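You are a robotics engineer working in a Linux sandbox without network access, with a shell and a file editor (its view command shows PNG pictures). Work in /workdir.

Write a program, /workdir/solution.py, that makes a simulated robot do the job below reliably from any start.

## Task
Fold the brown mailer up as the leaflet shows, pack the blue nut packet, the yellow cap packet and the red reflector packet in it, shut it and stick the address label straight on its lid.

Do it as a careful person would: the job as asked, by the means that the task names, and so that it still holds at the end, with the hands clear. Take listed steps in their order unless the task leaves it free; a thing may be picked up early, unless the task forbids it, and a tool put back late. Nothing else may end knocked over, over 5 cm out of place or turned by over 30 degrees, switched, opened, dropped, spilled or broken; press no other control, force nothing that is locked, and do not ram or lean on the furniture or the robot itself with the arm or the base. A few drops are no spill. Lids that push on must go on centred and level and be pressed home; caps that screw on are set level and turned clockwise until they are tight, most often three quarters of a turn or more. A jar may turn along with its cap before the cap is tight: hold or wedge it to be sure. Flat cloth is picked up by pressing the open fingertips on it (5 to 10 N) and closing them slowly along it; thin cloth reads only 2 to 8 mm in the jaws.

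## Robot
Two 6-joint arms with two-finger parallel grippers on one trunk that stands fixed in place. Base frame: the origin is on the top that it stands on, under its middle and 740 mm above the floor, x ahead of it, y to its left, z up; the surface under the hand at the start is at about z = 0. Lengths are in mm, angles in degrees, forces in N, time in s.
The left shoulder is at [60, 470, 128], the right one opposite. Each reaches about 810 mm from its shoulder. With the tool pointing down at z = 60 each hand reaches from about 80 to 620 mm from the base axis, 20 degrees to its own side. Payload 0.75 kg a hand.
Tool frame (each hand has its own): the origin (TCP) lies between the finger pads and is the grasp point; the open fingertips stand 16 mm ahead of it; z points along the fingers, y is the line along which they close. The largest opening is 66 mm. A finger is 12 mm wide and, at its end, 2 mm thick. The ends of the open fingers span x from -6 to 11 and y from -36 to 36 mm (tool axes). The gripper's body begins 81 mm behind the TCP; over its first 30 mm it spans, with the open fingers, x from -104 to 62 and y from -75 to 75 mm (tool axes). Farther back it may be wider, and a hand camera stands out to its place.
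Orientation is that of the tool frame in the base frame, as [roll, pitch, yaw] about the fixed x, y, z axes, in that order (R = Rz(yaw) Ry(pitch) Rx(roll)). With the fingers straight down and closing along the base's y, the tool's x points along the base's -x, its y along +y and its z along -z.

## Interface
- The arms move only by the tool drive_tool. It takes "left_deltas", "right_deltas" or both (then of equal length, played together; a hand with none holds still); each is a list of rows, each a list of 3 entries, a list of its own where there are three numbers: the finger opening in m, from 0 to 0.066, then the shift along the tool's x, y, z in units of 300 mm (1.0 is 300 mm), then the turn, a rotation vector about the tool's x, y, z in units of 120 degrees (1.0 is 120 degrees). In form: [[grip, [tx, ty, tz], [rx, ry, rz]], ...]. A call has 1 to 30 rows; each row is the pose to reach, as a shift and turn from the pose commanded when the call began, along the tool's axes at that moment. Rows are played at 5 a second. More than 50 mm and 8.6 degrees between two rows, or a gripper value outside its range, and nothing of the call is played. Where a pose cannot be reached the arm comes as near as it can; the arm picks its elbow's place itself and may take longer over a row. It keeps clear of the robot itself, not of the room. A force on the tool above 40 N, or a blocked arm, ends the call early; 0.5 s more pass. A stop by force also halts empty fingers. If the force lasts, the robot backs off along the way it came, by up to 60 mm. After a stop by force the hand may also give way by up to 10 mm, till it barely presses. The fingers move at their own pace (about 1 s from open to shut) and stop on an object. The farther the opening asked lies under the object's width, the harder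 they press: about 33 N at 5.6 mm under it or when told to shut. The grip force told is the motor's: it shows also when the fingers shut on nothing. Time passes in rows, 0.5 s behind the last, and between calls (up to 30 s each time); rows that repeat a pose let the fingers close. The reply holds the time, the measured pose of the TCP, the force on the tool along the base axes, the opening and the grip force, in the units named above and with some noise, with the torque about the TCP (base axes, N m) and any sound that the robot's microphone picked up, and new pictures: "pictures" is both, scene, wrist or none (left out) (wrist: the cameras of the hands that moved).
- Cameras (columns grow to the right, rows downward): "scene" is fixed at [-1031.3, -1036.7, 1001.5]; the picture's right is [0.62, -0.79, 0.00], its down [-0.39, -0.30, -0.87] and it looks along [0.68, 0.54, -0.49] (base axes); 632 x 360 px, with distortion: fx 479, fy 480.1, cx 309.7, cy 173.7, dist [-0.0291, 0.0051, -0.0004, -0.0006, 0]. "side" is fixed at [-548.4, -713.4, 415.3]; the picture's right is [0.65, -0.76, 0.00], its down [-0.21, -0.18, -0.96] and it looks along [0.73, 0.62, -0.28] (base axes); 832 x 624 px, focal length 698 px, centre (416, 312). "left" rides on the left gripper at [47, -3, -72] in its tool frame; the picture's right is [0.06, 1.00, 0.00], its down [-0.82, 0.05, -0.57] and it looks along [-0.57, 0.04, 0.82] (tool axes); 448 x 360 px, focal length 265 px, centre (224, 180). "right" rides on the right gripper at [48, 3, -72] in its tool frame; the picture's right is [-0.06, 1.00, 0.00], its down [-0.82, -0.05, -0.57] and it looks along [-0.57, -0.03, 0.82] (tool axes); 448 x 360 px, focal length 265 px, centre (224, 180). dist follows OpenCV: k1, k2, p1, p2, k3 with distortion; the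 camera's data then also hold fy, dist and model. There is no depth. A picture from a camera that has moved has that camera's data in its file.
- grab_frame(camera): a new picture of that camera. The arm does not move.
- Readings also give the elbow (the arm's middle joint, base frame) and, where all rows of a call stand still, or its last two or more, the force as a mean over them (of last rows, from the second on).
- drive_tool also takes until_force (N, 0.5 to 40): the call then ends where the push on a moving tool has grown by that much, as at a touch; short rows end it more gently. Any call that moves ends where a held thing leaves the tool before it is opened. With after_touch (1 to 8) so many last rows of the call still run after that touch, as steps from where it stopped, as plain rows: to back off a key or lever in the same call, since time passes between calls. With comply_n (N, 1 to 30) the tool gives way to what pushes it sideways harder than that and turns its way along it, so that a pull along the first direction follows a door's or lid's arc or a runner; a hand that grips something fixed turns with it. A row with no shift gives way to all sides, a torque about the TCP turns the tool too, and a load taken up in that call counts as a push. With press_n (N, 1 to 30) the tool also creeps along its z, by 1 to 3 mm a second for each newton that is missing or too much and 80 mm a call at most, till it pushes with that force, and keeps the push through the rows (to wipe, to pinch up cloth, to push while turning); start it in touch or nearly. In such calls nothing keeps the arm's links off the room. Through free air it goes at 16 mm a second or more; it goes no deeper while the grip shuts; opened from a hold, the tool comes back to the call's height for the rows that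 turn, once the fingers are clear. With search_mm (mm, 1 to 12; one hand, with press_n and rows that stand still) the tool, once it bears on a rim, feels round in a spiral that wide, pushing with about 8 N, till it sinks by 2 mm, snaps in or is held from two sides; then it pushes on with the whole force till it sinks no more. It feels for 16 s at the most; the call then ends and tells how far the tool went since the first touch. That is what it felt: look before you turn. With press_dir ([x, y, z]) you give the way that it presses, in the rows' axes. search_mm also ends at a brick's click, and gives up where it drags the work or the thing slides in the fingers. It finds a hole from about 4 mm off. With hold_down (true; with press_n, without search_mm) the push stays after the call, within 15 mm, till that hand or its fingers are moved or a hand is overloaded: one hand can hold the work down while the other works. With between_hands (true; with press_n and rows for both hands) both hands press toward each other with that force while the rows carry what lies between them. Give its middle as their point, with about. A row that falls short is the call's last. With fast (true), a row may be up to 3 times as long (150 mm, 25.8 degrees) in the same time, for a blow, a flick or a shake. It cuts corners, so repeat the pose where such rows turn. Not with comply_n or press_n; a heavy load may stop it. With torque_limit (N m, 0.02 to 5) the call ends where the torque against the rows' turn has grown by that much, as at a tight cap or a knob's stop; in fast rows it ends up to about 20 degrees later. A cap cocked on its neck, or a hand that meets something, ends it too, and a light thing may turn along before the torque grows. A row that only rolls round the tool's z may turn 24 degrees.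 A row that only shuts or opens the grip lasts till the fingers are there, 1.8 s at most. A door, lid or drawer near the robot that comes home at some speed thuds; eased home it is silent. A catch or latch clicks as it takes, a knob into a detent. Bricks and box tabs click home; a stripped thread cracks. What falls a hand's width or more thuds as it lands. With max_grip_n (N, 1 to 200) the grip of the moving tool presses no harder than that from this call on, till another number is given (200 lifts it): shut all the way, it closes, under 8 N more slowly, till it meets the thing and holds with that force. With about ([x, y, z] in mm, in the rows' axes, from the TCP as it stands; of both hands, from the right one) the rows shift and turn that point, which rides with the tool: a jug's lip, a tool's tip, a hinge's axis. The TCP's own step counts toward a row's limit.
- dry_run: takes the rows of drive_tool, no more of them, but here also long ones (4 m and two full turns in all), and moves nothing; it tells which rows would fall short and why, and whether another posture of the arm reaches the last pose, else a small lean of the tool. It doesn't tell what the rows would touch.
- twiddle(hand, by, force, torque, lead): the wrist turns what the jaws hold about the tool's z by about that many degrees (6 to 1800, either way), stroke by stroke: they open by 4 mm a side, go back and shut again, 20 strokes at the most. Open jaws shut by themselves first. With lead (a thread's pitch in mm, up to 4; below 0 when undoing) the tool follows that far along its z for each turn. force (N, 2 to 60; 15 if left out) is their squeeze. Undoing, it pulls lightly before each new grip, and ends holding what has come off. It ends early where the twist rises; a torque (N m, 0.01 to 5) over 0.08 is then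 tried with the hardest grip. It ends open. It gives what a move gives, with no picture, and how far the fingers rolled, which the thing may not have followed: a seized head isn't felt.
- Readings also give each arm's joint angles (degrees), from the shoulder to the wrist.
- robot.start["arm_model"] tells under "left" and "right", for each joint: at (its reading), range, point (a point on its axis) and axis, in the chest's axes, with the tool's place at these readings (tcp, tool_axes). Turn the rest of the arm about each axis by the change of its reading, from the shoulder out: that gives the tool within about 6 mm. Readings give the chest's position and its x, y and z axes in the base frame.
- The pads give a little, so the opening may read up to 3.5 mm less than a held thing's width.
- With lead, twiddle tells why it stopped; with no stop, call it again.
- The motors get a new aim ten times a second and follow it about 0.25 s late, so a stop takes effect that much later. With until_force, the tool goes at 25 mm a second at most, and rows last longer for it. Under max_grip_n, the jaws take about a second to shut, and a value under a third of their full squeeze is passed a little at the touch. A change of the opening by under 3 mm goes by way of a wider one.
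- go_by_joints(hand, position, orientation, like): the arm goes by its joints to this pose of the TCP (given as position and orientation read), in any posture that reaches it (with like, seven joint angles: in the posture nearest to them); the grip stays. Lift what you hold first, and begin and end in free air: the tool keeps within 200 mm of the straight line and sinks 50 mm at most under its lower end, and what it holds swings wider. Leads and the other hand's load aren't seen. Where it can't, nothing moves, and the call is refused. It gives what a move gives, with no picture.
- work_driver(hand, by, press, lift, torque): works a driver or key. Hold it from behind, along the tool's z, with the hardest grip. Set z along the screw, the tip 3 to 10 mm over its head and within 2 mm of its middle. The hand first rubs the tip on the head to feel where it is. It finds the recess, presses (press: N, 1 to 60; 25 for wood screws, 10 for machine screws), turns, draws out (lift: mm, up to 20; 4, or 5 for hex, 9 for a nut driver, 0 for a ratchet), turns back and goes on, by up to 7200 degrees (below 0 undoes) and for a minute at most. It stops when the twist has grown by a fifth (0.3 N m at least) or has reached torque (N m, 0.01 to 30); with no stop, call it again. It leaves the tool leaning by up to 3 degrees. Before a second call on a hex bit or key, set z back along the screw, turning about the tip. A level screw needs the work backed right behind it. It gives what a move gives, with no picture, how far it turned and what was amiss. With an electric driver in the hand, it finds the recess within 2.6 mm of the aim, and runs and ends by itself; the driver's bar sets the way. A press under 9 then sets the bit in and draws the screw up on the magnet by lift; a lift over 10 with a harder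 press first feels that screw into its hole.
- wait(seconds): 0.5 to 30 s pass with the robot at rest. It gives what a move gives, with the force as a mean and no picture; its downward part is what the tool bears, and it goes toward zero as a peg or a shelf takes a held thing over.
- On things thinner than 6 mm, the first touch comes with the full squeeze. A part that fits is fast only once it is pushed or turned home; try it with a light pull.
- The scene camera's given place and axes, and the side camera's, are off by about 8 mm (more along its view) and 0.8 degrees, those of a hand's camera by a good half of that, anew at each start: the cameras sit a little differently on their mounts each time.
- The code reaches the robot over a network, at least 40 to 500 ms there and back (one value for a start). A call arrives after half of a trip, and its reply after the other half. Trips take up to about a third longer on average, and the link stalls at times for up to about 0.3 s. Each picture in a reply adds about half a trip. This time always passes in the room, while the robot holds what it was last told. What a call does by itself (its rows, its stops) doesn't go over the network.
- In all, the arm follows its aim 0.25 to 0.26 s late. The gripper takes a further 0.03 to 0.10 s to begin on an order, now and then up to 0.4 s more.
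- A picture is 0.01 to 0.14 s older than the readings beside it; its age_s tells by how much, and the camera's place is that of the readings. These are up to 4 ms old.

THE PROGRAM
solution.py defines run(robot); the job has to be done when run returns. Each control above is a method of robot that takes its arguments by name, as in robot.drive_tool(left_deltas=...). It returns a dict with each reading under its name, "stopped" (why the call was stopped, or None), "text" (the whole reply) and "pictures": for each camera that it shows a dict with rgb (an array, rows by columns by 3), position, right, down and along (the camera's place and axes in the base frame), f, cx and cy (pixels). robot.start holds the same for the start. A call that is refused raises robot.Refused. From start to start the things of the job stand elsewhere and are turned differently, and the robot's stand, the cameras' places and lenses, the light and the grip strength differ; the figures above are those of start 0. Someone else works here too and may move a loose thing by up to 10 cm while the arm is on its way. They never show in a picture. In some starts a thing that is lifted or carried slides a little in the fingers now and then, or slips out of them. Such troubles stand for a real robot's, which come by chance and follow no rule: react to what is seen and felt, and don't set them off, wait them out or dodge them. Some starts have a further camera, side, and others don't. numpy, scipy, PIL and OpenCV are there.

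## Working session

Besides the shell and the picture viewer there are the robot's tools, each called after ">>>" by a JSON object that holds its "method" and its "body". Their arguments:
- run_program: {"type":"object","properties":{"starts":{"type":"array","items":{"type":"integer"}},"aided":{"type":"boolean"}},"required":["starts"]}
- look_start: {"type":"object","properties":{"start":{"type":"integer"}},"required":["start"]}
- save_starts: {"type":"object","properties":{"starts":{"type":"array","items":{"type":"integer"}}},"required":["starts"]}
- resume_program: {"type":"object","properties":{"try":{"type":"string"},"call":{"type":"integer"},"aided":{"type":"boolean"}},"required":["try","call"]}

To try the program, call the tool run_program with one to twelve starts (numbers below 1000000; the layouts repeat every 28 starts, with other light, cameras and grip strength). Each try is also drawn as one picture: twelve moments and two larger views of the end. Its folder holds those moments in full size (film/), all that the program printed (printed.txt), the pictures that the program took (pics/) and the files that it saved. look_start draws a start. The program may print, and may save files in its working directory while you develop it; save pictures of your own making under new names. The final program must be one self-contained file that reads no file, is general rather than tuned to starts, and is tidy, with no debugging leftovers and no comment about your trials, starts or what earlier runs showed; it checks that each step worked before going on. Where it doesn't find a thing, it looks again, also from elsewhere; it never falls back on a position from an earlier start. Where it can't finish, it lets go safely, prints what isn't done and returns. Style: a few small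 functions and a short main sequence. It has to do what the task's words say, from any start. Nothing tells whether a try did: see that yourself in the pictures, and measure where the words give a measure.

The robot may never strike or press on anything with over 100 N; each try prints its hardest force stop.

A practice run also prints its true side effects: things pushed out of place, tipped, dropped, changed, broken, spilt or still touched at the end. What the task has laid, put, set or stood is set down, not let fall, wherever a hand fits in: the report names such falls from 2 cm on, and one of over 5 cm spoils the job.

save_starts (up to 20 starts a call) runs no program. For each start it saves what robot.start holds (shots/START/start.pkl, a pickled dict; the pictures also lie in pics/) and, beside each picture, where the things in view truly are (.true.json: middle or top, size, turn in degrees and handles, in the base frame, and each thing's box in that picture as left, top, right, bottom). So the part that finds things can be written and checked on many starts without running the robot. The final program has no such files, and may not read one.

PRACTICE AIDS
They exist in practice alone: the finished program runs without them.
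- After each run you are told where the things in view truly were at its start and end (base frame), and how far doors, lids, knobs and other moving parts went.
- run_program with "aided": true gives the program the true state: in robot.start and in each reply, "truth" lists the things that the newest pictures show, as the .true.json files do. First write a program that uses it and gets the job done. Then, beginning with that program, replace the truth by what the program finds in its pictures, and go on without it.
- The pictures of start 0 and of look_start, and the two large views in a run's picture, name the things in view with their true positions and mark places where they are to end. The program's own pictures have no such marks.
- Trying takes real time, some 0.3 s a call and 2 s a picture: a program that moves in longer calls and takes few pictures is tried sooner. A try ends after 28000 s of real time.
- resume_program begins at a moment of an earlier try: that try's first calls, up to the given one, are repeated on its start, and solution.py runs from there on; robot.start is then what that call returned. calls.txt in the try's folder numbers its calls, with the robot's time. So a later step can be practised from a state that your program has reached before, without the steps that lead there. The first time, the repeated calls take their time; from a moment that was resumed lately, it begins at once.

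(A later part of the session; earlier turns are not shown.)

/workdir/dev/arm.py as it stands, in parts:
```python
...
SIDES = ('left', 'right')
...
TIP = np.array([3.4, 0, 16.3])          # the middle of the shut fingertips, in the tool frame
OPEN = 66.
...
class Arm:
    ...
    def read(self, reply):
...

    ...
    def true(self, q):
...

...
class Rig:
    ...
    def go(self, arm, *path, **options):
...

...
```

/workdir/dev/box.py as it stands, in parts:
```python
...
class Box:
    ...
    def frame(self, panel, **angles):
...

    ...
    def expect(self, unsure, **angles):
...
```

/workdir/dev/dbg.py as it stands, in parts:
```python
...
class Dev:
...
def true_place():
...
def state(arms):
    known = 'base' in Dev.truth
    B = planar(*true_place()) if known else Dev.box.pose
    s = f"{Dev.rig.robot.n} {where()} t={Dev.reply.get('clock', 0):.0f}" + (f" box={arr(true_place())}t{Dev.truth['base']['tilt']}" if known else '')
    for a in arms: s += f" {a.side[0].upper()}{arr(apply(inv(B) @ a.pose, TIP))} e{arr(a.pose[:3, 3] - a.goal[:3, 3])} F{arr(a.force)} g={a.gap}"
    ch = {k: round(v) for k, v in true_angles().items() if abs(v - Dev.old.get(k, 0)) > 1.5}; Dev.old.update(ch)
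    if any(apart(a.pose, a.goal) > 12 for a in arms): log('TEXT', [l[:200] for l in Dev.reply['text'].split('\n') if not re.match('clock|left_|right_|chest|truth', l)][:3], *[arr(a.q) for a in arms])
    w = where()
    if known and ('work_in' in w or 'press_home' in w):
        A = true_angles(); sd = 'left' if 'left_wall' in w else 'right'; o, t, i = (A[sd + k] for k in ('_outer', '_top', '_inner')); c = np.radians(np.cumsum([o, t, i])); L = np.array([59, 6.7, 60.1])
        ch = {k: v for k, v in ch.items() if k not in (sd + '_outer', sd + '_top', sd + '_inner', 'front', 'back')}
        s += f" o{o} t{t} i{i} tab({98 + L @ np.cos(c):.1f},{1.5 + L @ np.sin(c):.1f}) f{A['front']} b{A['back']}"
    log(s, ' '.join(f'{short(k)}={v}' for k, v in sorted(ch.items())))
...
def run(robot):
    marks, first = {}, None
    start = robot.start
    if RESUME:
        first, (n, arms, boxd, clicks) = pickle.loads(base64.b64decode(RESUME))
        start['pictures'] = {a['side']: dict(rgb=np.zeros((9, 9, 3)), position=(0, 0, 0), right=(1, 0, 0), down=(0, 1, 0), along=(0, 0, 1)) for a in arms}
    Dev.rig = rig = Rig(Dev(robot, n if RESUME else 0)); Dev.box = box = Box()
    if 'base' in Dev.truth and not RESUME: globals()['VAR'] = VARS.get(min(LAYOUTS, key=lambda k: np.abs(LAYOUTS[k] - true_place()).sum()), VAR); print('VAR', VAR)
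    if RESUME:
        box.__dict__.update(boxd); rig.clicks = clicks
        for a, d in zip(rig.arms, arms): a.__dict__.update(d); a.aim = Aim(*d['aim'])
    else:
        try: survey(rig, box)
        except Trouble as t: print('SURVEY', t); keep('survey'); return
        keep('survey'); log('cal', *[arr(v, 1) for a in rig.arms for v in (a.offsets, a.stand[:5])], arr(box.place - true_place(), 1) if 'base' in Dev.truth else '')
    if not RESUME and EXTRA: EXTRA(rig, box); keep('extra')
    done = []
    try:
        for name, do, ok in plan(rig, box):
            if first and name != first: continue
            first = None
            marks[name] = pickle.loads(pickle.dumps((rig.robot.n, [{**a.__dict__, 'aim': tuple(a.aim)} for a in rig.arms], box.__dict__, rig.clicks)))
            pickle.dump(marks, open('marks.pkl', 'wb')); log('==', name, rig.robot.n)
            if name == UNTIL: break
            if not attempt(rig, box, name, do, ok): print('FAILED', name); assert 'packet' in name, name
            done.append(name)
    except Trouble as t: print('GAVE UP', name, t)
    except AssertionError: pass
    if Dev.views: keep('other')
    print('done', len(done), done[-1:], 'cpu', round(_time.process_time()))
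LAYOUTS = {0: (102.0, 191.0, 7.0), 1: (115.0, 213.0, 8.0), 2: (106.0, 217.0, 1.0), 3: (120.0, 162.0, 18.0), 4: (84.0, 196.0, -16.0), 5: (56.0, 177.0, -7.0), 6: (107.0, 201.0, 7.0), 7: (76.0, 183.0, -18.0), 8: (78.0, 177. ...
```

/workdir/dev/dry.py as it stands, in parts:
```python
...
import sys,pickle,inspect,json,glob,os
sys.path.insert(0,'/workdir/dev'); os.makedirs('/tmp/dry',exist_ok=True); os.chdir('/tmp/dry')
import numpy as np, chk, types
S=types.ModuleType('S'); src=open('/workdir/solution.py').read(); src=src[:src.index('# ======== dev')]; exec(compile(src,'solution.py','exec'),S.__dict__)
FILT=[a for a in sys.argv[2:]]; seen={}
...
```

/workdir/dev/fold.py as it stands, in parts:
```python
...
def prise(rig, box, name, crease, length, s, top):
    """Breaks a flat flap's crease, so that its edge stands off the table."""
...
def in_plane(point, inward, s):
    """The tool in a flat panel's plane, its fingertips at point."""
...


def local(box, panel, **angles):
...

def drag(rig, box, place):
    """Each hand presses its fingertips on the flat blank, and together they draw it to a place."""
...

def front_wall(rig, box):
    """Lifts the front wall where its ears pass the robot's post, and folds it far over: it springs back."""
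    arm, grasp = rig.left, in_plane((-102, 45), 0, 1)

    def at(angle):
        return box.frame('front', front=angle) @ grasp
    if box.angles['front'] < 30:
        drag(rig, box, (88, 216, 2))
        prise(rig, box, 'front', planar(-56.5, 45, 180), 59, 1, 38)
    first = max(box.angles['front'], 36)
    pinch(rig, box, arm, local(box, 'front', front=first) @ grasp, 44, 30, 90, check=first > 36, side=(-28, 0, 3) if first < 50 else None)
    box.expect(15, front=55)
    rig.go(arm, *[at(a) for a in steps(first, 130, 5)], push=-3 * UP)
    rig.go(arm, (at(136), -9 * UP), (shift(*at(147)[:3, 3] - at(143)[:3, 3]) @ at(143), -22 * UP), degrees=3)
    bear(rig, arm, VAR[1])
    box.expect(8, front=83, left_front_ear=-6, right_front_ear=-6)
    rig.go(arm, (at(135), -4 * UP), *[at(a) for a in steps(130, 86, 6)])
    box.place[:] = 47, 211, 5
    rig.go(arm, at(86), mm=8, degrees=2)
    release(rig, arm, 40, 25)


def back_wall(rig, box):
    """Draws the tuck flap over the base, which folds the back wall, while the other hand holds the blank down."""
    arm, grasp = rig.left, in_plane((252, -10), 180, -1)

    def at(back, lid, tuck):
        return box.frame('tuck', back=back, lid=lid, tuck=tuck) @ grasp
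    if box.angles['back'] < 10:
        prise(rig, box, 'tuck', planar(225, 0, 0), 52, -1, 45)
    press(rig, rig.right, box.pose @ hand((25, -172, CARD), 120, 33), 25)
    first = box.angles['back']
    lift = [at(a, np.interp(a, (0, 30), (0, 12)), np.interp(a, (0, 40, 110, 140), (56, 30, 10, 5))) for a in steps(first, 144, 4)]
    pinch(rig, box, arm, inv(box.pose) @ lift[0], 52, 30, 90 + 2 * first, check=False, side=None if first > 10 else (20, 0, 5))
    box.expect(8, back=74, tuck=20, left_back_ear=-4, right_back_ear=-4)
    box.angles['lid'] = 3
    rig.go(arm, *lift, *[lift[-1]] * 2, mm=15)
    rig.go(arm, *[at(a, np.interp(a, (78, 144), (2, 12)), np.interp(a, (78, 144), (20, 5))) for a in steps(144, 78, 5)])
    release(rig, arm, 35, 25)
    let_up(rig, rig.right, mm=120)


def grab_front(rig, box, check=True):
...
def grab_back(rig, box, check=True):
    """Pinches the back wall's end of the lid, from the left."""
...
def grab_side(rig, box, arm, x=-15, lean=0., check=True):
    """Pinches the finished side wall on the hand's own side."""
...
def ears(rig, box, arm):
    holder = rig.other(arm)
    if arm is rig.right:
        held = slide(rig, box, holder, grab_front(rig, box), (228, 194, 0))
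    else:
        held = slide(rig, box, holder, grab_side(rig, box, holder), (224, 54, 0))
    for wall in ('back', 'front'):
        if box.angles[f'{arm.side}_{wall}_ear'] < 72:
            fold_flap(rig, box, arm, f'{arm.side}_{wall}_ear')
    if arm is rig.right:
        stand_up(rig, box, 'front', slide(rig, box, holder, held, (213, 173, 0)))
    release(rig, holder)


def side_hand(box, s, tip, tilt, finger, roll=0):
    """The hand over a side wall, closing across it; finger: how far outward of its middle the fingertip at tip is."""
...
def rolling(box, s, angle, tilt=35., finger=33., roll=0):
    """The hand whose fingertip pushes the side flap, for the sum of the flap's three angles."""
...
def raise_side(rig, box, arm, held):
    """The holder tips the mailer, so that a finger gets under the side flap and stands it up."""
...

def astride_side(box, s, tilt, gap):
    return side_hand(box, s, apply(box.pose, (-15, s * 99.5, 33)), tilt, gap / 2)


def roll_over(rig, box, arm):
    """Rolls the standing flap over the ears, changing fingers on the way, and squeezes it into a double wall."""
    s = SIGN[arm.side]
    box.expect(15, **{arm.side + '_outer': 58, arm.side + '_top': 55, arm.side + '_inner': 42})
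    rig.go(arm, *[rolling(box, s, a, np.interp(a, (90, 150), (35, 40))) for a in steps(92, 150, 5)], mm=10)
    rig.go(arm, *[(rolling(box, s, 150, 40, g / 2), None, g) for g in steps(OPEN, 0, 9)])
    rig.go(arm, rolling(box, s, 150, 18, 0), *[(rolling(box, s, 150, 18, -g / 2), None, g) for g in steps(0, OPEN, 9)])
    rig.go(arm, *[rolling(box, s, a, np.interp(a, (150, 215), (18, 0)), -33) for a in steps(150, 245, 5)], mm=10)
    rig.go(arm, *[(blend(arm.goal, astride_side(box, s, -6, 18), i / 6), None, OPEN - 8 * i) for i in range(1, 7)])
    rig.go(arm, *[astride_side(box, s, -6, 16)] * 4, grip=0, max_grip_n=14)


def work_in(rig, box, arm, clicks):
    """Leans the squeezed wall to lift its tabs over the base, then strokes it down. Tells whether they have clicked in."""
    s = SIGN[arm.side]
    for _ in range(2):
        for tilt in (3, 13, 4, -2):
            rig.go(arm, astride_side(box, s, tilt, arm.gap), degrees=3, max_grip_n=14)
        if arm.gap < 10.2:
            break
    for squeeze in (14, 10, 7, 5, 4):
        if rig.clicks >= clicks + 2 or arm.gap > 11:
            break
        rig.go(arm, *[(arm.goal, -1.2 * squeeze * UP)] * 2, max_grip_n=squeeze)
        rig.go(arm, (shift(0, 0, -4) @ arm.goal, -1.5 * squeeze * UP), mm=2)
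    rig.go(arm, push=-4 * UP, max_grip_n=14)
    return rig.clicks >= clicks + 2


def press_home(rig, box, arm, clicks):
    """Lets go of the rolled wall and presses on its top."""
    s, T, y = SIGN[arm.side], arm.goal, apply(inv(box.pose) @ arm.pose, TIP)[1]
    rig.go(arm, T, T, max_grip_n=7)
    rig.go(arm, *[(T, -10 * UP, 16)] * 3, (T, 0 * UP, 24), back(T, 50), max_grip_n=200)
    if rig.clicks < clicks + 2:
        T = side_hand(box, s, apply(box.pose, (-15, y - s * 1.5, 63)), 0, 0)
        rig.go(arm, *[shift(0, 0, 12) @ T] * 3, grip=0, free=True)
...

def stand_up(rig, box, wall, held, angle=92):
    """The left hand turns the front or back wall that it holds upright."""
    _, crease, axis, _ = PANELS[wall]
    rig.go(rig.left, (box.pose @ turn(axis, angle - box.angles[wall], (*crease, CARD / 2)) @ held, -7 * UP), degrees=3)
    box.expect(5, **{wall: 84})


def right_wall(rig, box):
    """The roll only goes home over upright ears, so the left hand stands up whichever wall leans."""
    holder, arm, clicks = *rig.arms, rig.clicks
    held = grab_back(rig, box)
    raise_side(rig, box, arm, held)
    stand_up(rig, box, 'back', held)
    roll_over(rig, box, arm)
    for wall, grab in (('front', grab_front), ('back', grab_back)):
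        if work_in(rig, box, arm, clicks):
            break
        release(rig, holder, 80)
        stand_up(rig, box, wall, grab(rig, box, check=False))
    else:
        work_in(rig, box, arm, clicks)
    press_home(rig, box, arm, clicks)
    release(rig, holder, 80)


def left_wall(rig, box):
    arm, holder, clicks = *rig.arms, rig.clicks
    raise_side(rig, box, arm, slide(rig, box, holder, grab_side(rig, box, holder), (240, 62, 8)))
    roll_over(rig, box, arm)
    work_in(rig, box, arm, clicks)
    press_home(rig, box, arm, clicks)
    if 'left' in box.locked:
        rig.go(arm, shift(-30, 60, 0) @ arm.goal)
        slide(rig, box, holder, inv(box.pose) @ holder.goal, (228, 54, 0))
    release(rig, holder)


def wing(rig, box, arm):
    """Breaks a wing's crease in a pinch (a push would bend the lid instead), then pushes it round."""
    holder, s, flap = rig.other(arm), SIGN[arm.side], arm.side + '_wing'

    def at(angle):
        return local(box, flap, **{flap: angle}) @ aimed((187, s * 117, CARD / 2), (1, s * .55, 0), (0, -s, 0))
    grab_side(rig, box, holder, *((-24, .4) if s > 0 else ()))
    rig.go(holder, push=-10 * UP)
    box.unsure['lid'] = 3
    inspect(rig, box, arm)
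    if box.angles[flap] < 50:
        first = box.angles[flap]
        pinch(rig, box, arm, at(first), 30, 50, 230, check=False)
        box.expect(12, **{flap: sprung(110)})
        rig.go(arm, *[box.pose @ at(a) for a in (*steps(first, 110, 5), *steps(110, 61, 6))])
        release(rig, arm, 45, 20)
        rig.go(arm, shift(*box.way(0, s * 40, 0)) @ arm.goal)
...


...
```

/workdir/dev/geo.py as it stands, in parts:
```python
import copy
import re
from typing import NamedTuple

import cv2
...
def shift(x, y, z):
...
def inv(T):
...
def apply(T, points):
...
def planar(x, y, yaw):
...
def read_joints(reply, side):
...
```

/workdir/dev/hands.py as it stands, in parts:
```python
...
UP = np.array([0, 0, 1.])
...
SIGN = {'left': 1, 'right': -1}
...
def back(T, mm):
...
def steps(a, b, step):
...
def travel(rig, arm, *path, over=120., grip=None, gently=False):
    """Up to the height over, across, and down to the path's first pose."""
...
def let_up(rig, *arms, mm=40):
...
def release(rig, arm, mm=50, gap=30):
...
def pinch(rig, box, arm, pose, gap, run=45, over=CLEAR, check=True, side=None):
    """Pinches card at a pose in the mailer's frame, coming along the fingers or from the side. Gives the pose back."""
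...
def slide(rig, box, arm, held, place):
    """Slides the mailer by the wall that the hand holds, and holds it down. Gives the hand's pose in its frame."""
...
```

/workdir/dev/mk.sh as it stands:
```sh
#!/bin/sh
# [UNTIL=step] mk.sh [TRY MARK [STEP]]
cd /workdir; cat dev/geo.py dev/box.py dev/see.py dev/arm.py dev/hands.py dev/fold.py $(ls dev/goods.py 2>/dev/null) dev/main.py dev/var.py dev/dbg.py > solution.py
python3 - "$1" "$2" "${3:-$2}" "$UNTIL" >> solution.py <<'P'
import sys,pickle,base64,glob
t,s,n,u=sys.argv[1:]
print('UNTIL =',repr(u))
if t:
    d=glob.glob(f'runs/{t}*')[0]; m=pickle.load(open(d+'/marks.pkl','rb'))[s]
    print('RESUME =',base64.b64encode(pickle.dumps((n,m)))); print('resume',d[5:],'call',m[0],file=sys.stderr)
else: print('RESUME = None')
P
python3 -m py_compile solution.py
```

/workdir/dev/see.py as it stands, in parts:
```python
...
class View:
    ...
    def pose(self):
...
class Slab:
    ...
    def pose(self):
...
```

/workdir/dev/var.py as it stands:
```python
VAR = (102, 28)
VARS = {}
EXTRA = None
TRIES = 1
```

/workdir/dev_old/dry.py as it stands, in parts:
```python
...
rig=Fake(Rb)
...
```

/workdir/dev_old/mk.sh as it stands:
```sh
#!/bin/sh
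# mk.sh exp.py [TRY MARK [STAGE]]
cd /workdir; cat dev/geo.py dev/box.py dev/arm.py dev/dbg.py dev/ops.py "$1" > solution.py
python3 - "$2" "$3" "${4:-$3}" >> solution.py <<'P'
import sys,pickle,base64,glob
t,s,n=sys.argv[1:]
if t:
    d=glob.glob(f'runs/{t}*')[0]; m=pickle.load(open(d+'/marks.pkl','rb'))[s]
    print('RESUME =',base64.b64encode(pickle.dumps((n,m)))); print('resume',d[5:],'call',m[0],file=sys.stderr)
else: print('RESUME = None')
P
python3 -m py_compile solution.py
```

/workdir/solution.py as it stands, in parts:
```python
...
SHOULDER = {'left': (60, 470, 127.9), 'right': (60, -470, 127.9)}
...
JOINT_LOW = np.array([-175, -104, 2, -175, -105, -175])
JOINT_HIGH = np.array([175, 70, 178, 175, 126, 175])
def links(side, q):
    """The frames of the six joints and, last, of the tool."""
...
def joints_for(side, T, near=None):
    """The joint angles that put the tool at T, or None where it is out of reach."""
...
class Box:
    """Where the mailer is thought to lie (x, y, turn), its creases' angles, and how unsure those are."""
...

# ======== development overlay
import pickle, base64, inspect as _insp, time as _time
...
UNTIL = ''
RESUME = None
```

```bash
cd /workdir; for s in 13 25 12 5 0; do echo == $s; grep -E "front_wall" runs/052_start$s/log.txt | grep -vE "lever|drag|prise|LOOK" | tail -9 | head -7| cut -c1-170 | sed -e 's/ t=[0-9]*//' -e 's/front_wall//' | cut -c4-150; done
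```

```text
== 13
pinch:870< box=[78 213 4]t0 L[-81 43 28] e[0 0 -1] F[-2 -2 -2] g=44.1 
pinch:871< box=[82 213 4]t1 L[-84 43 28] e[1 0 -0] F[-2 -2 0] g=2.7 front=32
:1006 box=[82 212 4]t0 L[-16 44 39] e[3 0 2] F[-1 3 4] g=2.4 front=128
:1007 box=[82 212 4]t0 L[-8 43 30] e[1 -1 5] F[0 4 33] g=2.4 front=143 Lfrontear=-9 Rfrontear=-9
bear:806< box=[82 212 4]t0 L[-7 43 29] e[3 0 3] F[2 3 23] g=2.4 front=145 Lfrontear=-17 Rfrontear=-17
bear:806< box=[82 212 4]t0 L[-6 43 27] e[3 -1 2] F[3 2 30] g=2.4 Lfrontear=-20 Rfrontear=-20
:1010 box=[79 214 5]t0 L[-48 43 48] e[0 0 1] F[0 2 1] g=2.4 front=86 Lfrontear=-7 Rfrontear=-7
== 25
travel:797<pinch< box=[81 220 1]t0 L[-113 43 47] e[-2 0 1] F[-1 0 1] g=44.5 
pinch:870< box=[81 220 1]t0 L[-83 44 28] e[0 1 -0] F[-2 -1 -2] g=44.5 
pinch:871< box=[85 219 1]t1 L[-86 44 28] e[1 0 -0] F[-1 -3 0] g=2.6 front=31
:1006 box=[85 218 1]t0 L[-19 43 38] e[2 -1 2] F[0 1 6] g=2.6 front=128 Lfrontear=-14
:1007 box=[85 217 2]t0 L[-10 44 30] e[1 -1 4] F[-1 3 29] g=2.6 front=144 Rfrontear=-10
:1010 box=[81 219 2]t0 L[-49 43 48] e[0 -1 2] F[0 1 0] g=2.6 front=86 Lfrontear=0 Rfrontear=-3
:1012 box=[41 214 7]t0 L[-51 43 48] e[2 0 1] F[2 2 0] g=2.6 
== 12
travel:797<pinch< box=[86 222 -2]t0 L[-117 49 44] e[1 2 -2] F[0 1 1] g=43.9 
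pinch:870< box=[86 222 -2]t0 L[-90 47 28] e[0 0 -0] F[-2 -1 -2] g=43.9 
pinch:871< box=[91 221 -2]t2 L[-94 47 28] e[1 0 -0] F[-3 -2 -0] g=3.1 front=29
:1006 box=[94 218 -1]t0 L[-28 46 38] e[3 -4 2] F[1 1 6] g=2.6 front=127 Lfrontear=-24
:1007 box=[93 219 -1]t0 L[-18 45 28] e[2 -4 3] F[-1 -2 27] g=2.6 front=144 Lfrontear=-19 Rfrontear=-10
:1010 box=[87 222 -3]t1 L[-58 44 49] e[1 -1 2] F[0 2 -1] g=2.6 front=86 Lfrontear=28 Rfrontear=-4
:1012 box=[46 212 6]t0 L[-58 45 48] e[0 0 1] F[1 2 -2] g=2.6 Lfrontear=10
== 5
pinch:870< box=[85 208 0]t0 L[-91 44 29] e[0 -1 1] F[-2 -1 -2] g=44.5 
pinch:871< box=[89 208 0]t1 L[-94 43 29] e[1 -2 1] F[-2 -1 0] g=2.6 front=32
:1006 box=[88 207 0]t0 L[-25 44 39] e[3 -2 3] F[2 3 6] g=2.2 front=129
:1007 box=[87 207 0]t0 L[-16 44 30] e[1 -3 5] F[0 3 32] g=2.6 front=143 Lfrontear=-9 Rfrontear=-9
bear:806< box=[87 207 0]t0 L[-15 44 29] e[2 -3 4] F[-1 2 18] g=2.6 front=145 Lfrontear=-18 Rfrontear=-18
bear:806< box=[87 207 0]t0 L[-14 44 27] e[3 -3 2] F[0 1 27] g=2.6 front=148 Lfrontear=-23 Rfrontear=-23
:1010 box=[86 209 0]t0 L[-59 42 49] e[-1 -2 2] F[1 4 4] g=2.2 front=86 Lfrontear=-9 Rfrontear=-9
== 0
travel:797<pinch< box=[92 210 4]t0 L[-117 42 46] e[1 -3 0] F[-1 0 2] g=43.9 
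pinch:870< box=[92 210 4]t0 L[-90 44 28] e[0 0 -0] F[-3 -1 -2] g=43.9 
pinch:871< box=[96 210 3]t1 L[-94 43 29] e[1 0 1] F[-2 -3 0] g=2.4 front=32
:1006 box=[95 209 3]t0 L[-26 43 37] e[2 -1 1] F[-1 2 3] g=2.4 front=128
:1007 box=[95 209 3]t0 L[-18 43 29] e[0 -1 4] F[-2 2 28] g=2.4 front=142 Lfrontear=-8 Rfrontear=-8
:1010 box=[94 211 4]t0 L[-57 43 48] e[1 0 1] F[0 3 -1] g=2.4 front=86 Lfrontear=-2 Rfrontear=-2
:1012 box=[46 214 6]t0 L[-59 43 48] e[0 0 1] F[2 1 -0] g=2.4 
```

```bash
cd /workdir; cp -r dev dev_052; python3 - <<'E'
import re
p='dev/fold.py'; s=open(p).read()
def between(s,a,b,new):
    i=s.index(a); j=s.index(b,i); return s[:i]+new+s[j:]
s=between(s,'def front_wall','def back_wall','''def front_wall(rig, box):
    """Lifts the front wall where its ears pass the robot's post and shoulder, and folds it far over: it springs back."""
    arm, grasp, clear = rig.left, in_plane((-104.5, 45), 0, 1), np.array([92, 200, 0])

    def at(angle, place=clear):
        return planar(*place) @ local(box, 'front', front=angle) @ grasp
    if box.angles['front'] < 30:
        drag(rig, box, (88, 211, 2))
        prise(rig, box, 'front', planar(-56.5, 45, 180), 59, 1, 38)
    first = max(box.angles['front'], 36)
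    pinch(rig, box, arm, local(box, 'front', front=first) @ grasp, 44, 30, 90, check=first > 36, side=(-28, 0, 3) if first < 50 else None)
    aside, box.place[:] = box.place - clear, clear
    box.expect(15, front=55)
    rig.go(arm, *[at(a, clear + aside * max(1 - (a - first) / 40, 0)) for a in steps(first, 130, 5)], push=-3 * UP)
    box.expect(8, front=83, left_front_ear=-8, right_front_ear=-8)
    with suppress(Stopped):
        rig.go(arm, (at(136), -9 * UP), (at(150), -13 * UP), degrees=3)
        for _ in range(6):
            if arm.pose[2, 3] > at(150)[2, 3]:
                rig.go(arm, push=arm.aim.push - UP * min(34 - arm.force[2], 7))
    box.place[:] = 52, 205, 0
    rig.go(arm, (at(135), -4 * UP), *[at(a) for a in steps(130, 86, 6)])
    rig.go(arm, at(86, box.place), mm=8, degrees=2)
    release(rig, arm, 40, 25)


''')
s=between(s,'def astride_side','def stand_up','''def astride_side(box, s, tilt, gap):
    return side_hand(box, s, apply(box.pose, (-15, s * 99.5, 33)), tilt, gap / 2)


# The stages of closing a roll: the angles of its outer wall, top strip and inner wall, and the fingertip's place on that.
ROLL = ((58, 102, 10, 41), (75, 95, 10, 41), (90, 85, 20, 40), (90, 80, 50, 35), (90, 75, 80, 30), (90, 68, 102, 27))


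def round_roll(box, s, stage, gap=None):
    """The hand with one fingertip on the inner wall and the other behind the outer wall, and its opening."""
    side, (outer, top, inner, reach) = SIDES[s < 0], stage
    angles = {side + '_outer': outer, side + '_top': top, side + '_inner': inner}
    behind, tip = (apply(box.frame(side + panel, **angles), (-15, s * y, -1)) for panel, y in (('_outer', 133), ('_inner', 163.7 + reach)))
    span = np.linalg.norm(tip - behind)
    gap = gap or 4 * np.ceil(span / 4)
    return side_hand(box, s, tip, np.degrees(np.arcsin((tip - behind)[2] / span)), -gap / 2), None, gap


def roll_over(rig, box, arm, held):
    """Pushes the side flap over the ears, changes fingers, and overbends the top strip: its spring is to seat the tabs."""
    s = SIGN[arm.side]
    if box.angles[arm.side + '_outer'] > 25:
        landing = round_roll(box, s, (52, 33, 72, 36), OPEN)
        travel(rig, arm, shift(0, 0, 45) @ landing[0], grip=OPEN, over=160)
        rig.go(arm, landing, round_roll(box, s, ROLL[0], OPEN), mm=8)
        return
    raise_side(rig, box, arm, held)
    box.expect(15, **{arm.side + '_outer': 52, arm.side + '_top': 45, arm.side + '_inner': 50})
    rig.go(arm, *[rolling(box, s, a, np.interp(a, (90, 150), (35, 40))) for a in steps(92, 150, 5)], mm=10)
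    rig.go(arm, *[(rolling(box, s, 150, 40, g / 2), None, g) for g in steps(OPEN, 0, 9)])
    rig.go(arm, rolling(box, s, 150, 18, 0), *[(rolling(box, s, 150, 18, -g / 2), None, g) for g in steps(0, OPEN, 9)])
    rig.go(arm, rolling(box, s, 162, 18, -33), mm=4)
    rig.go(arm, *[round_roll(box, s, stage, OPEN) for stage in np.linspace((80, 72, 10, 41), ROLL[0], 7)], degrees=3)


def close_roll(rig, box, arm):
    """Closes the roll between the fingertips and squeezes it into a double wall."""
    s = SIGN[arm.side]
    for part in (ROLL[:3], ROLL[2:]):
        rig.go(arm, *[round_roll(box, s, stage) for a, b in zip(part, part[1:]) for stage in np.linspace(a, b, 5)])
    rig.go(arm, *[(astride_side(box, s, -7, 16), -3 * UP)] * 4, grip=0, max_grip_n=22)


def work_in(rig, box, arm, clicks):
    """Leans the squeezing hand out, which lifts the tabs over the base, and back. Tells whether they have clicked in."""
    s = SIGN[arm.side]
    for lean in (12, 15, 15):
        for tilt in (3, lean, 4, -4) if arm.gap > 9.3 else (3, -5):
            rig.go(arm, astride_side(box, s, tilt, arm.gap), degrees=3, max_grip_n=22)
        if rig.clicks >= clicks + 2 or arm.gap < 9.3:
            break
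    return rig.clicks >= clicks + 2


def press_home(rig, box, arm, clicks):
    """Lets go of the rolled wall and, unless its tabs have clicked in, presses on its top."""
    s, T, y = SIGN[arm.side], arm.goal, apply(inv(box.pose) @ arm.pose, TIP)[1]
    if rig.clicks < clicks + 2:
        rig.go(arm, T, (T, -18 * UP), (T, -18 * UP), max_grip_n=14)
        rig.go(arm, (T, -10 * UP), T, max_grip_n=7)
    rig.go(arm, *[(T, None, 16)] * 3, (T, 0 * UP, 24), back(T, 75), max_grip_n=200)
    if rig.clicks < clicks + 2:
        T = side_hand(box, s, apply(box.pose, (-15, y - s * 1.5, 63)), 0, 0)
        rig.go(arm, *[shift(0, 0, 45) @ T] * 3, shift(0, 0, 14) @ T, grip=0, free=True)
        rig.go(arm, T, (T, -22 * UP), T, mm=3)
        let_up(rig, arm, mm=50)
    if rig.clicks >= clicks + 2:
        box.locked.add(arm.side)
        box.expect(3, front=91, back=85, **{arm.side + '_' + name: angle for name, angle in
                                             (('front_ear', 90), ('back_ear', 90), ('outer', 90), ('top', 83), ('inner', 97))})


''')
s=between(s,'def right_wall','def wing','''def right_wall(rig, box):
    """The roll only goes home over upright ears, so the left hand stands up whichever wall leans."""
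    holder, arm, clicks = *rig.arms, rig.clicks
    held = grab_back(rig, box)
    roll_over(rig, box, arm, held)
    stand_up(rig, box, 'back', held)
    close_roll(rig, box, arm)
    if not work_in(rig, box, arm, clicks):
        release(rig, holder, 80)
        stand_up(rig, box, 'front', grab_front(rig, box, check=False))
        work_in(rig, box, arm, clicks)
    press_home(rig, box, arm, clicks)
    release(rig, holder, 80)


def left_wall(rig, box):
    arm, holder, clicks = *rig.arms, rig.clicks
    roll_over(rig, box, arm, slide(rig, box, holder, grab_side(rig, box, holder), (240, 62, 8)))
    close_roll(rig, box, arm)
    work_in(rig, box, arm, clicks)
    press_home(rig, box, arm, clicks)
    if 'left' in box.locked:
        rig.go(arm, shift(-30, 60, 0) @ arm.goal)
        slide(rig, box, holder, inv(box.pose) @ holder.goal, (228, 54, 0))
    release(rig, holder)


''')
open(p,'w').write(s)
p='dev/geo.py'; s=open(p).read(); s=s.replace('import re\n','import re\nfrom contextlib import suppress\n'); open(p,'w').write(s)
p='dev/dbg.py'; s=open(p).read()
s=s.replace("('work_in' in w or 'press_home' in w)","any(k in w for k in ('work_in', 'press_home', 'close_roll', 'roll_over'))").replace("sd = 'left' if 'left_wall' in w else 'right'","sd = 'left' if 'right' in Dev.box.locked else 'right'")
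s=s.replace("first, (n, arms, boxd, clicks) = pickle.loads(base64.b64decode(RESUME))","first, (n, arms, boxd, clicks) = min(pickle.loads(base64.b64decode(RESUME)), key=lambda m: sum(np.abs(a['q'] - read_joints(start, a['side'])).sum() for a in m[1][1]))")
s=s.replace("    if 'base' in Dev.truth and not RESUME: globals()['VAR'] = VARS.get(min(LAYOUTS, key=lambda k: np.abs(LAYOUTS[k] - true_place()).sum()), VAR); print('VAR', VAR)\n","")
s=s[:s.index('LAYOUTS =')]
open(p,'w').write(s)
open('dev/var.py','w').write('EXTRA = None\n')
open('dev/mk.sh','w').write('''#!/bin/sh
# [UNTIL=step] mk.sh [TRY:MARK[:STEP] ...]
cd /workdir; cat dev/geo.py dev/box.py dev/see.py dev/arm.py dev/hands.py dev/fold.py dev/goods.py dev/main.py dev/var.py dev/dbg.py > solution.py
python3 - "$UNTIL" "$@" >> solution.py <<'P'
import sys,pickle,base64,glob
u,*R=sys.argv[1:]
print('UNTIL =',repr(u)); out=[]
for r in R:
    t,s,*n=r.split(':'); d=glob.glob(f'runs/{t}')[0]; m=pickle.load(open(d+'/marks.pkl','rb'))[s]
    out.append((n[0] if n else s,m)); print('resume',d[5:],'call',m[0],file=sys.stderr)
print('RESUME =',base64.b64encode(pickle.dumps(out)) if out else None)
P
python3 -m py_compile solution.py
''')
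E
cat dev/dryx.py; sh dev/mk.sh; timeout 500 python3 dev/dry.py 0 front_wall back_wall right_wall left_wall | grep -v "lown=-[0-9]*$" | grep -v lever
```

```text
def _spot(thing,view,level):
    t=S.TRUTH[thing.name]; thing.put(S.shift(*t['centre'][:2],level)@S.turn('z',t['yaw']+(90 if 'label' in thing.name else 0))); return True
S.spot=_spot; S.follow=lambda *a:True; S.track=lambda *a:True
if os.environ.get('Q'):
    _sw=S.__dict__.setdefault('_sw',S.swing)
    def swing(arm,A,B):
        if S.joints_for(arm.side,A,arm.q) is None: print('Q',arm.q.round(),A[:3,3].round())
        return _sw(arm,A,B)
    S.swing=swing
0 TROUBLE the left hand cannot reach [239. 234. 279.] ['slide:881', 'watch:839', 'travel:798', 'swing:779']
travel:798<approach:856<pinch:868 lown=-5 R:cam/tuck=5
roll_over:1179<right_wall:1230 rq5lo=-1
close_roll:1186<right_wall:1232 rq5lo=0
close_roll:1187<right_wall:1232 rq3lo=-16
work_in:1195<right_wall:1233 rq3lo=-2
press_home:1207<right_wall:1237 right UNREACH=0 R:UNREACH=0 rq3lo=-12
release:823<right_wall:1238 R:UNREACH=0
roll_over:1179<left_wall:1243 left UNREACH=0 left JUMP=-148 lq46=-2
close_roll:1186<left_wall:1244 lq46=-9 left UNREACH=0 L:UNREACH=0
close_roll:1187<left_wall:1244 left UNREACH=0 L:UNREACH=0
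work_in:1195<left_wall:1245 left UNREACH=0 L:UNREACH=0 lq46=-9
press_home:1207<left_wall:1246 left UNREACH=0 L:UNREACH=0
left_wall:1248 left UNREACH=0 L:UNREACH=0
calls 186 sim s 421 pics 43
```

```bash
cd /workdir; cat > dev/t.py <<'E'
import sys; sys.path.insert(0,'/workdir/dev')
src=open('/workdir/solution.py').read(); exec(src[:src.index('# ======== dev')])
np.set_printoptions(precision=0,suppress=True,linewidth=170)
def raw(side,T):
    global JOINT_LOW,JOINT_HIGH
    a,b=JOINT_LOW,JOINT_HIGH; JOINT_LOW,JOINT_HIGH=a*0-999,a*0+999; q=joints_for(side,T); JOINT_LOW,JOINT_HIGH=a,b
    return q, None if q is None else round(np.hypot(*(links(side,q)[4][:2,3]-SHOULDER[side][:2])))
E
cat > /tmp/a.py <<'E'
exec(open('/workdir/dev/t.py').read())
box=Box()
for side,s,pl in(('right',-1,(213,173,0)),('left',1,(240,62,8))):
    box.place[:]=pl; print(side)
    for n,T in [('92',rolling(box,s,92)),('150',rolling(box,s,150,40)),('150c',rolling(box,s,150,40,0)),('162',rolling(box,s,162,18,-33))]+[(str(st),round_roll(box,s,st,66)[0]) for st in ((80,72,10,41),ROLL[0],(52,33,72,36))]+[(str(st),round_roll(box,s,st)[0]) for st in ROLL]+[(t,astride_side(box,s,t,14)) for t in(-7,-4,0,15)]+[('up',back(astride_side(box,s,-4,9),75))]:
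        print(n,*raw(side,T),round(np.degrees(np.arccos(-T[2,2]))))
E
python3 /tmp/a.py
```

```text
right
92 [  73.   24.   81.   14.   42. -115.] 467 35
150 [  74.   30.   76.   17.   36. -117.] 488 40
150c [  73.   26.   86.   22.   30. -122.] 464 40
162 [  75.   34.   69.    5.   60. -107.] 509 18
(80, 72, 10, 41) [  72.   24.  100.   47.   18. -149.] 425 45
(58, 102, 10, 41) [  71.   23.  104.   51.   17. -154.] 411 43
(52, 33, 72, 36) [ 68.  26. 119. 144.  36. 112.] 355 67
(58, 102, 10, 41) [  71.   23.  103.   47.   18. -150.] 415 43
(75, 95, 10, 41) [  73.   28.   89.   16.   33. -118.] 461 32
(90, 85, 20, 40) [  75.   36.   70.    6.   55. -108.] 514 19
(90, 80, 50, 35) [  76.   45.   54.    2.   75. -105.] 551 7
(90, 75, 80, 30) [  76.   52.   40.   -0.   89. -104.] 574 1
(90, 68, 102, 27) [  76.   48.   48.    0.   83. -104.] 562 1
-7 [  77.   63.   20.   -2.  104. -103.] 592 7
-4 [  77.   56.   34.   -1.   94. -103.] 581 4
0 [  76.   50.   45.    0.   85. -104.] 567 0
15 [  75.   36.   71.    5.   58. -107.] 512 15
up None None 4
left
92 [-58. -14. 130. -25.  33. 131.] 255 35
150 [-60.  -7. 129. -35.  25. 140.] 276 40
150c [-58.  -9. 136. -45.  22. 151.] 252 40
162 [-62.  -4. 125.  -9.  42. 116.] 295 18
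(80, 72, 10, 41) [ -53.   -8.  147.  -90.   20. -159.] 215 45
(58, 102, 10, 41) [ -51.   -8.  150.  -92.   20. -155.] 202 43
(52, 33, 72, 36) [ -40.    6.  162. -134.   58.  -99.] 154 67
(58, 102, 10, 41) [ -52.   -8.  149.  -88.   20. -159.] 207 43
(75, 95, 10, 41) [-58.  -6. 138. -36.  22. 145.] 249 32
(90, 85, 20, 40) [-62.   0. 127. -11.  36. 118.] 300 19
(90, 80, 50, 35) [-64.   5. 119.  -3.  49. 110.] 336 7
(90, 75, 80, 30) [-65.   9. 114.   0.  58. 107.] 359 1
(90, 68, 102, 27) [-65.   7. 116.  -0.  55. 108.] 347 1
-7 [-66.  13. 110.   2.  64. 105.] 377 7
-4 [-66.  11. 112.   1.  61. 106.] 366 4
0 [-65.   8. 115.   0.  56. 107.] 352 0
15 [-62.   0. 127.  -8.  38. 116.] 299 15
up [-66.   5. 104.   1.  75. 106.] 369 4
```

```bash
cd /workdir; cat > /tmp/a.py <<'E'
exec(open('/workdir/dev/t.py').read())
import json,glob
out=[]
for n in range(28):
    T={t['name']:t for f in glob.glob(f'/workdir/shots/{n}/pics/*.true.json') for t in json.load(open(f))['things']}
    if n==0: print({k:(v.get('centre'),v.get('size'),v.get('yaw')) for k,v in T.items() if 'mailer' not in k})
    f=T['label feeder']; F=planar(*f['centre'][:2],f['yaw']+90)
    c=apply(F,[(70,85,0),(-290,85,0)]); out.append((round(np.interp(270,c[::-1,0],c[::-1,1])),round(np.interp(150,c[::-1,0],c[::-1,1]))))
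print(sorted(out)[::-1][:8])
E
python3 /tmp/a.py
```

```text
{'blue nut packet': ([17.0, -185.0, 20.0], [70.0, 45.0, 16.0], 3.0), 'yellow cap packet': ([28.0, -265.0, 20.0], [80.0, 46.0, 16.0], 7.0), 'red reflector packet': ([120.0, -217.0, 20.0], [75.0, 40.0, 16.0], -83.0), 'address label': ([217.0, -209.0, 87.0], [56.0, 80.0, 0.0], -85.0), 'label feeder': ([260.0, -206.0, 49.0], [120.0, 118.0, 75.0], -85.0)}
[(-73, -71), (-73, -79), (-75, -73), (-77, -74), (-77, -77), (-79, -77), (-85, -89), (-87, -89)]
```

```bash
cd /workdir; python3 - <<'E'
p='dev/fold.py'; s=open(p).read()
s=s.replace("side_hand(box, s, tip, np.degrees(np.arcsin((tip - behind)[2] / span)), -gap / 2), None, gap","side_hand(box, s, tip, min(np.degrees(np.arcsin((tip - behind)[2] / span)), 28), -gap / 2), None, gap")
s=s.replace("(astride_side(box, s, -7, 16), -3 * UP)","(astride_side(box, s, -5, 16), -3 * UP)")
s=s.replace("(T, 0 * UP, 24), back(T, 75), max_grip_n=200)","(T, 0 * UP, 24), back(T, 34), over(75, 10), max_grip_n=200)")
s=s.replace("""    s, T, y = SIGN[arm.side], arm.goal, apply(inv(box.pose) @ arm.pose, TIP)[1]
""","""    s, T, y = SIGN[arm.side], arm.goal, apply(inv(box.pose) @ arm.pose, TIP)[1]

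    def over(height, tilt=4):
        return side_hand(box, s, apply(box.pose, (-15, y - s * 1.5, 63 + height)), tilt, 0)
""").replace("over(75, 10)","over(45, 12)")
s=s.replace("""        T = side_hand(box, s, apply(box.pose, (-15, y - s * 1.5, 63)), 0, 0)
        rig.go(arm, *[shift(0, 0, 45) @ T] * 3, shift(0, 0, 14) @ T, grip=0, free=True)
        rig.go(arm, T, (T, -22 * UP), T, mm=3)
        let_up(rig, arm, mm=50)
""","""        rig.go(arm, *[over(45, 12)] * 3, over(14), grip=0, free=True)
        rig.go(arm, over(0), (over(0), -22 * UP), over(0), mm=3)
        rig.go(arm, (over(0), 0 * UP), over(5), over(45, 12))
""")
s=s.replace("(213, 173, 0)","(213, 165, 0)")
open(p,'w').write(s)
E
sh dev/mk.sh; (timeout 550 python3 dev/dry.py 0,3,9,20 right_wall left_wall > /tmp/d1.txt &  timeout 550 python3 dev/dry.py 0,10,17 front_wall back_wall > /tmp/d2.txt; wait); cat /tmp/d1.txt /tmp/d2.txt| grep -v "lown=-[0-9@]*$" | grep -v lever
```

```text
travel:798<approach:856<pinch:868 lown=-6@0 R:cam/tuck=5@0
press_home:1210<right_wall:1239 rq3lo=-5@0
travel:798<raise_side:1138<roll_over:1173 lown=-47@0 R:rail/feeder=9@20
raise_side:1139<roll_over:1173<right_wall:1232 R:rail/feeder=9@20
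calls 345 sim s 797 pics 90
pinch:871<back_wall:1032 L:rail/leaflet=8@10
calls 345 sim s 794 pics 90
```

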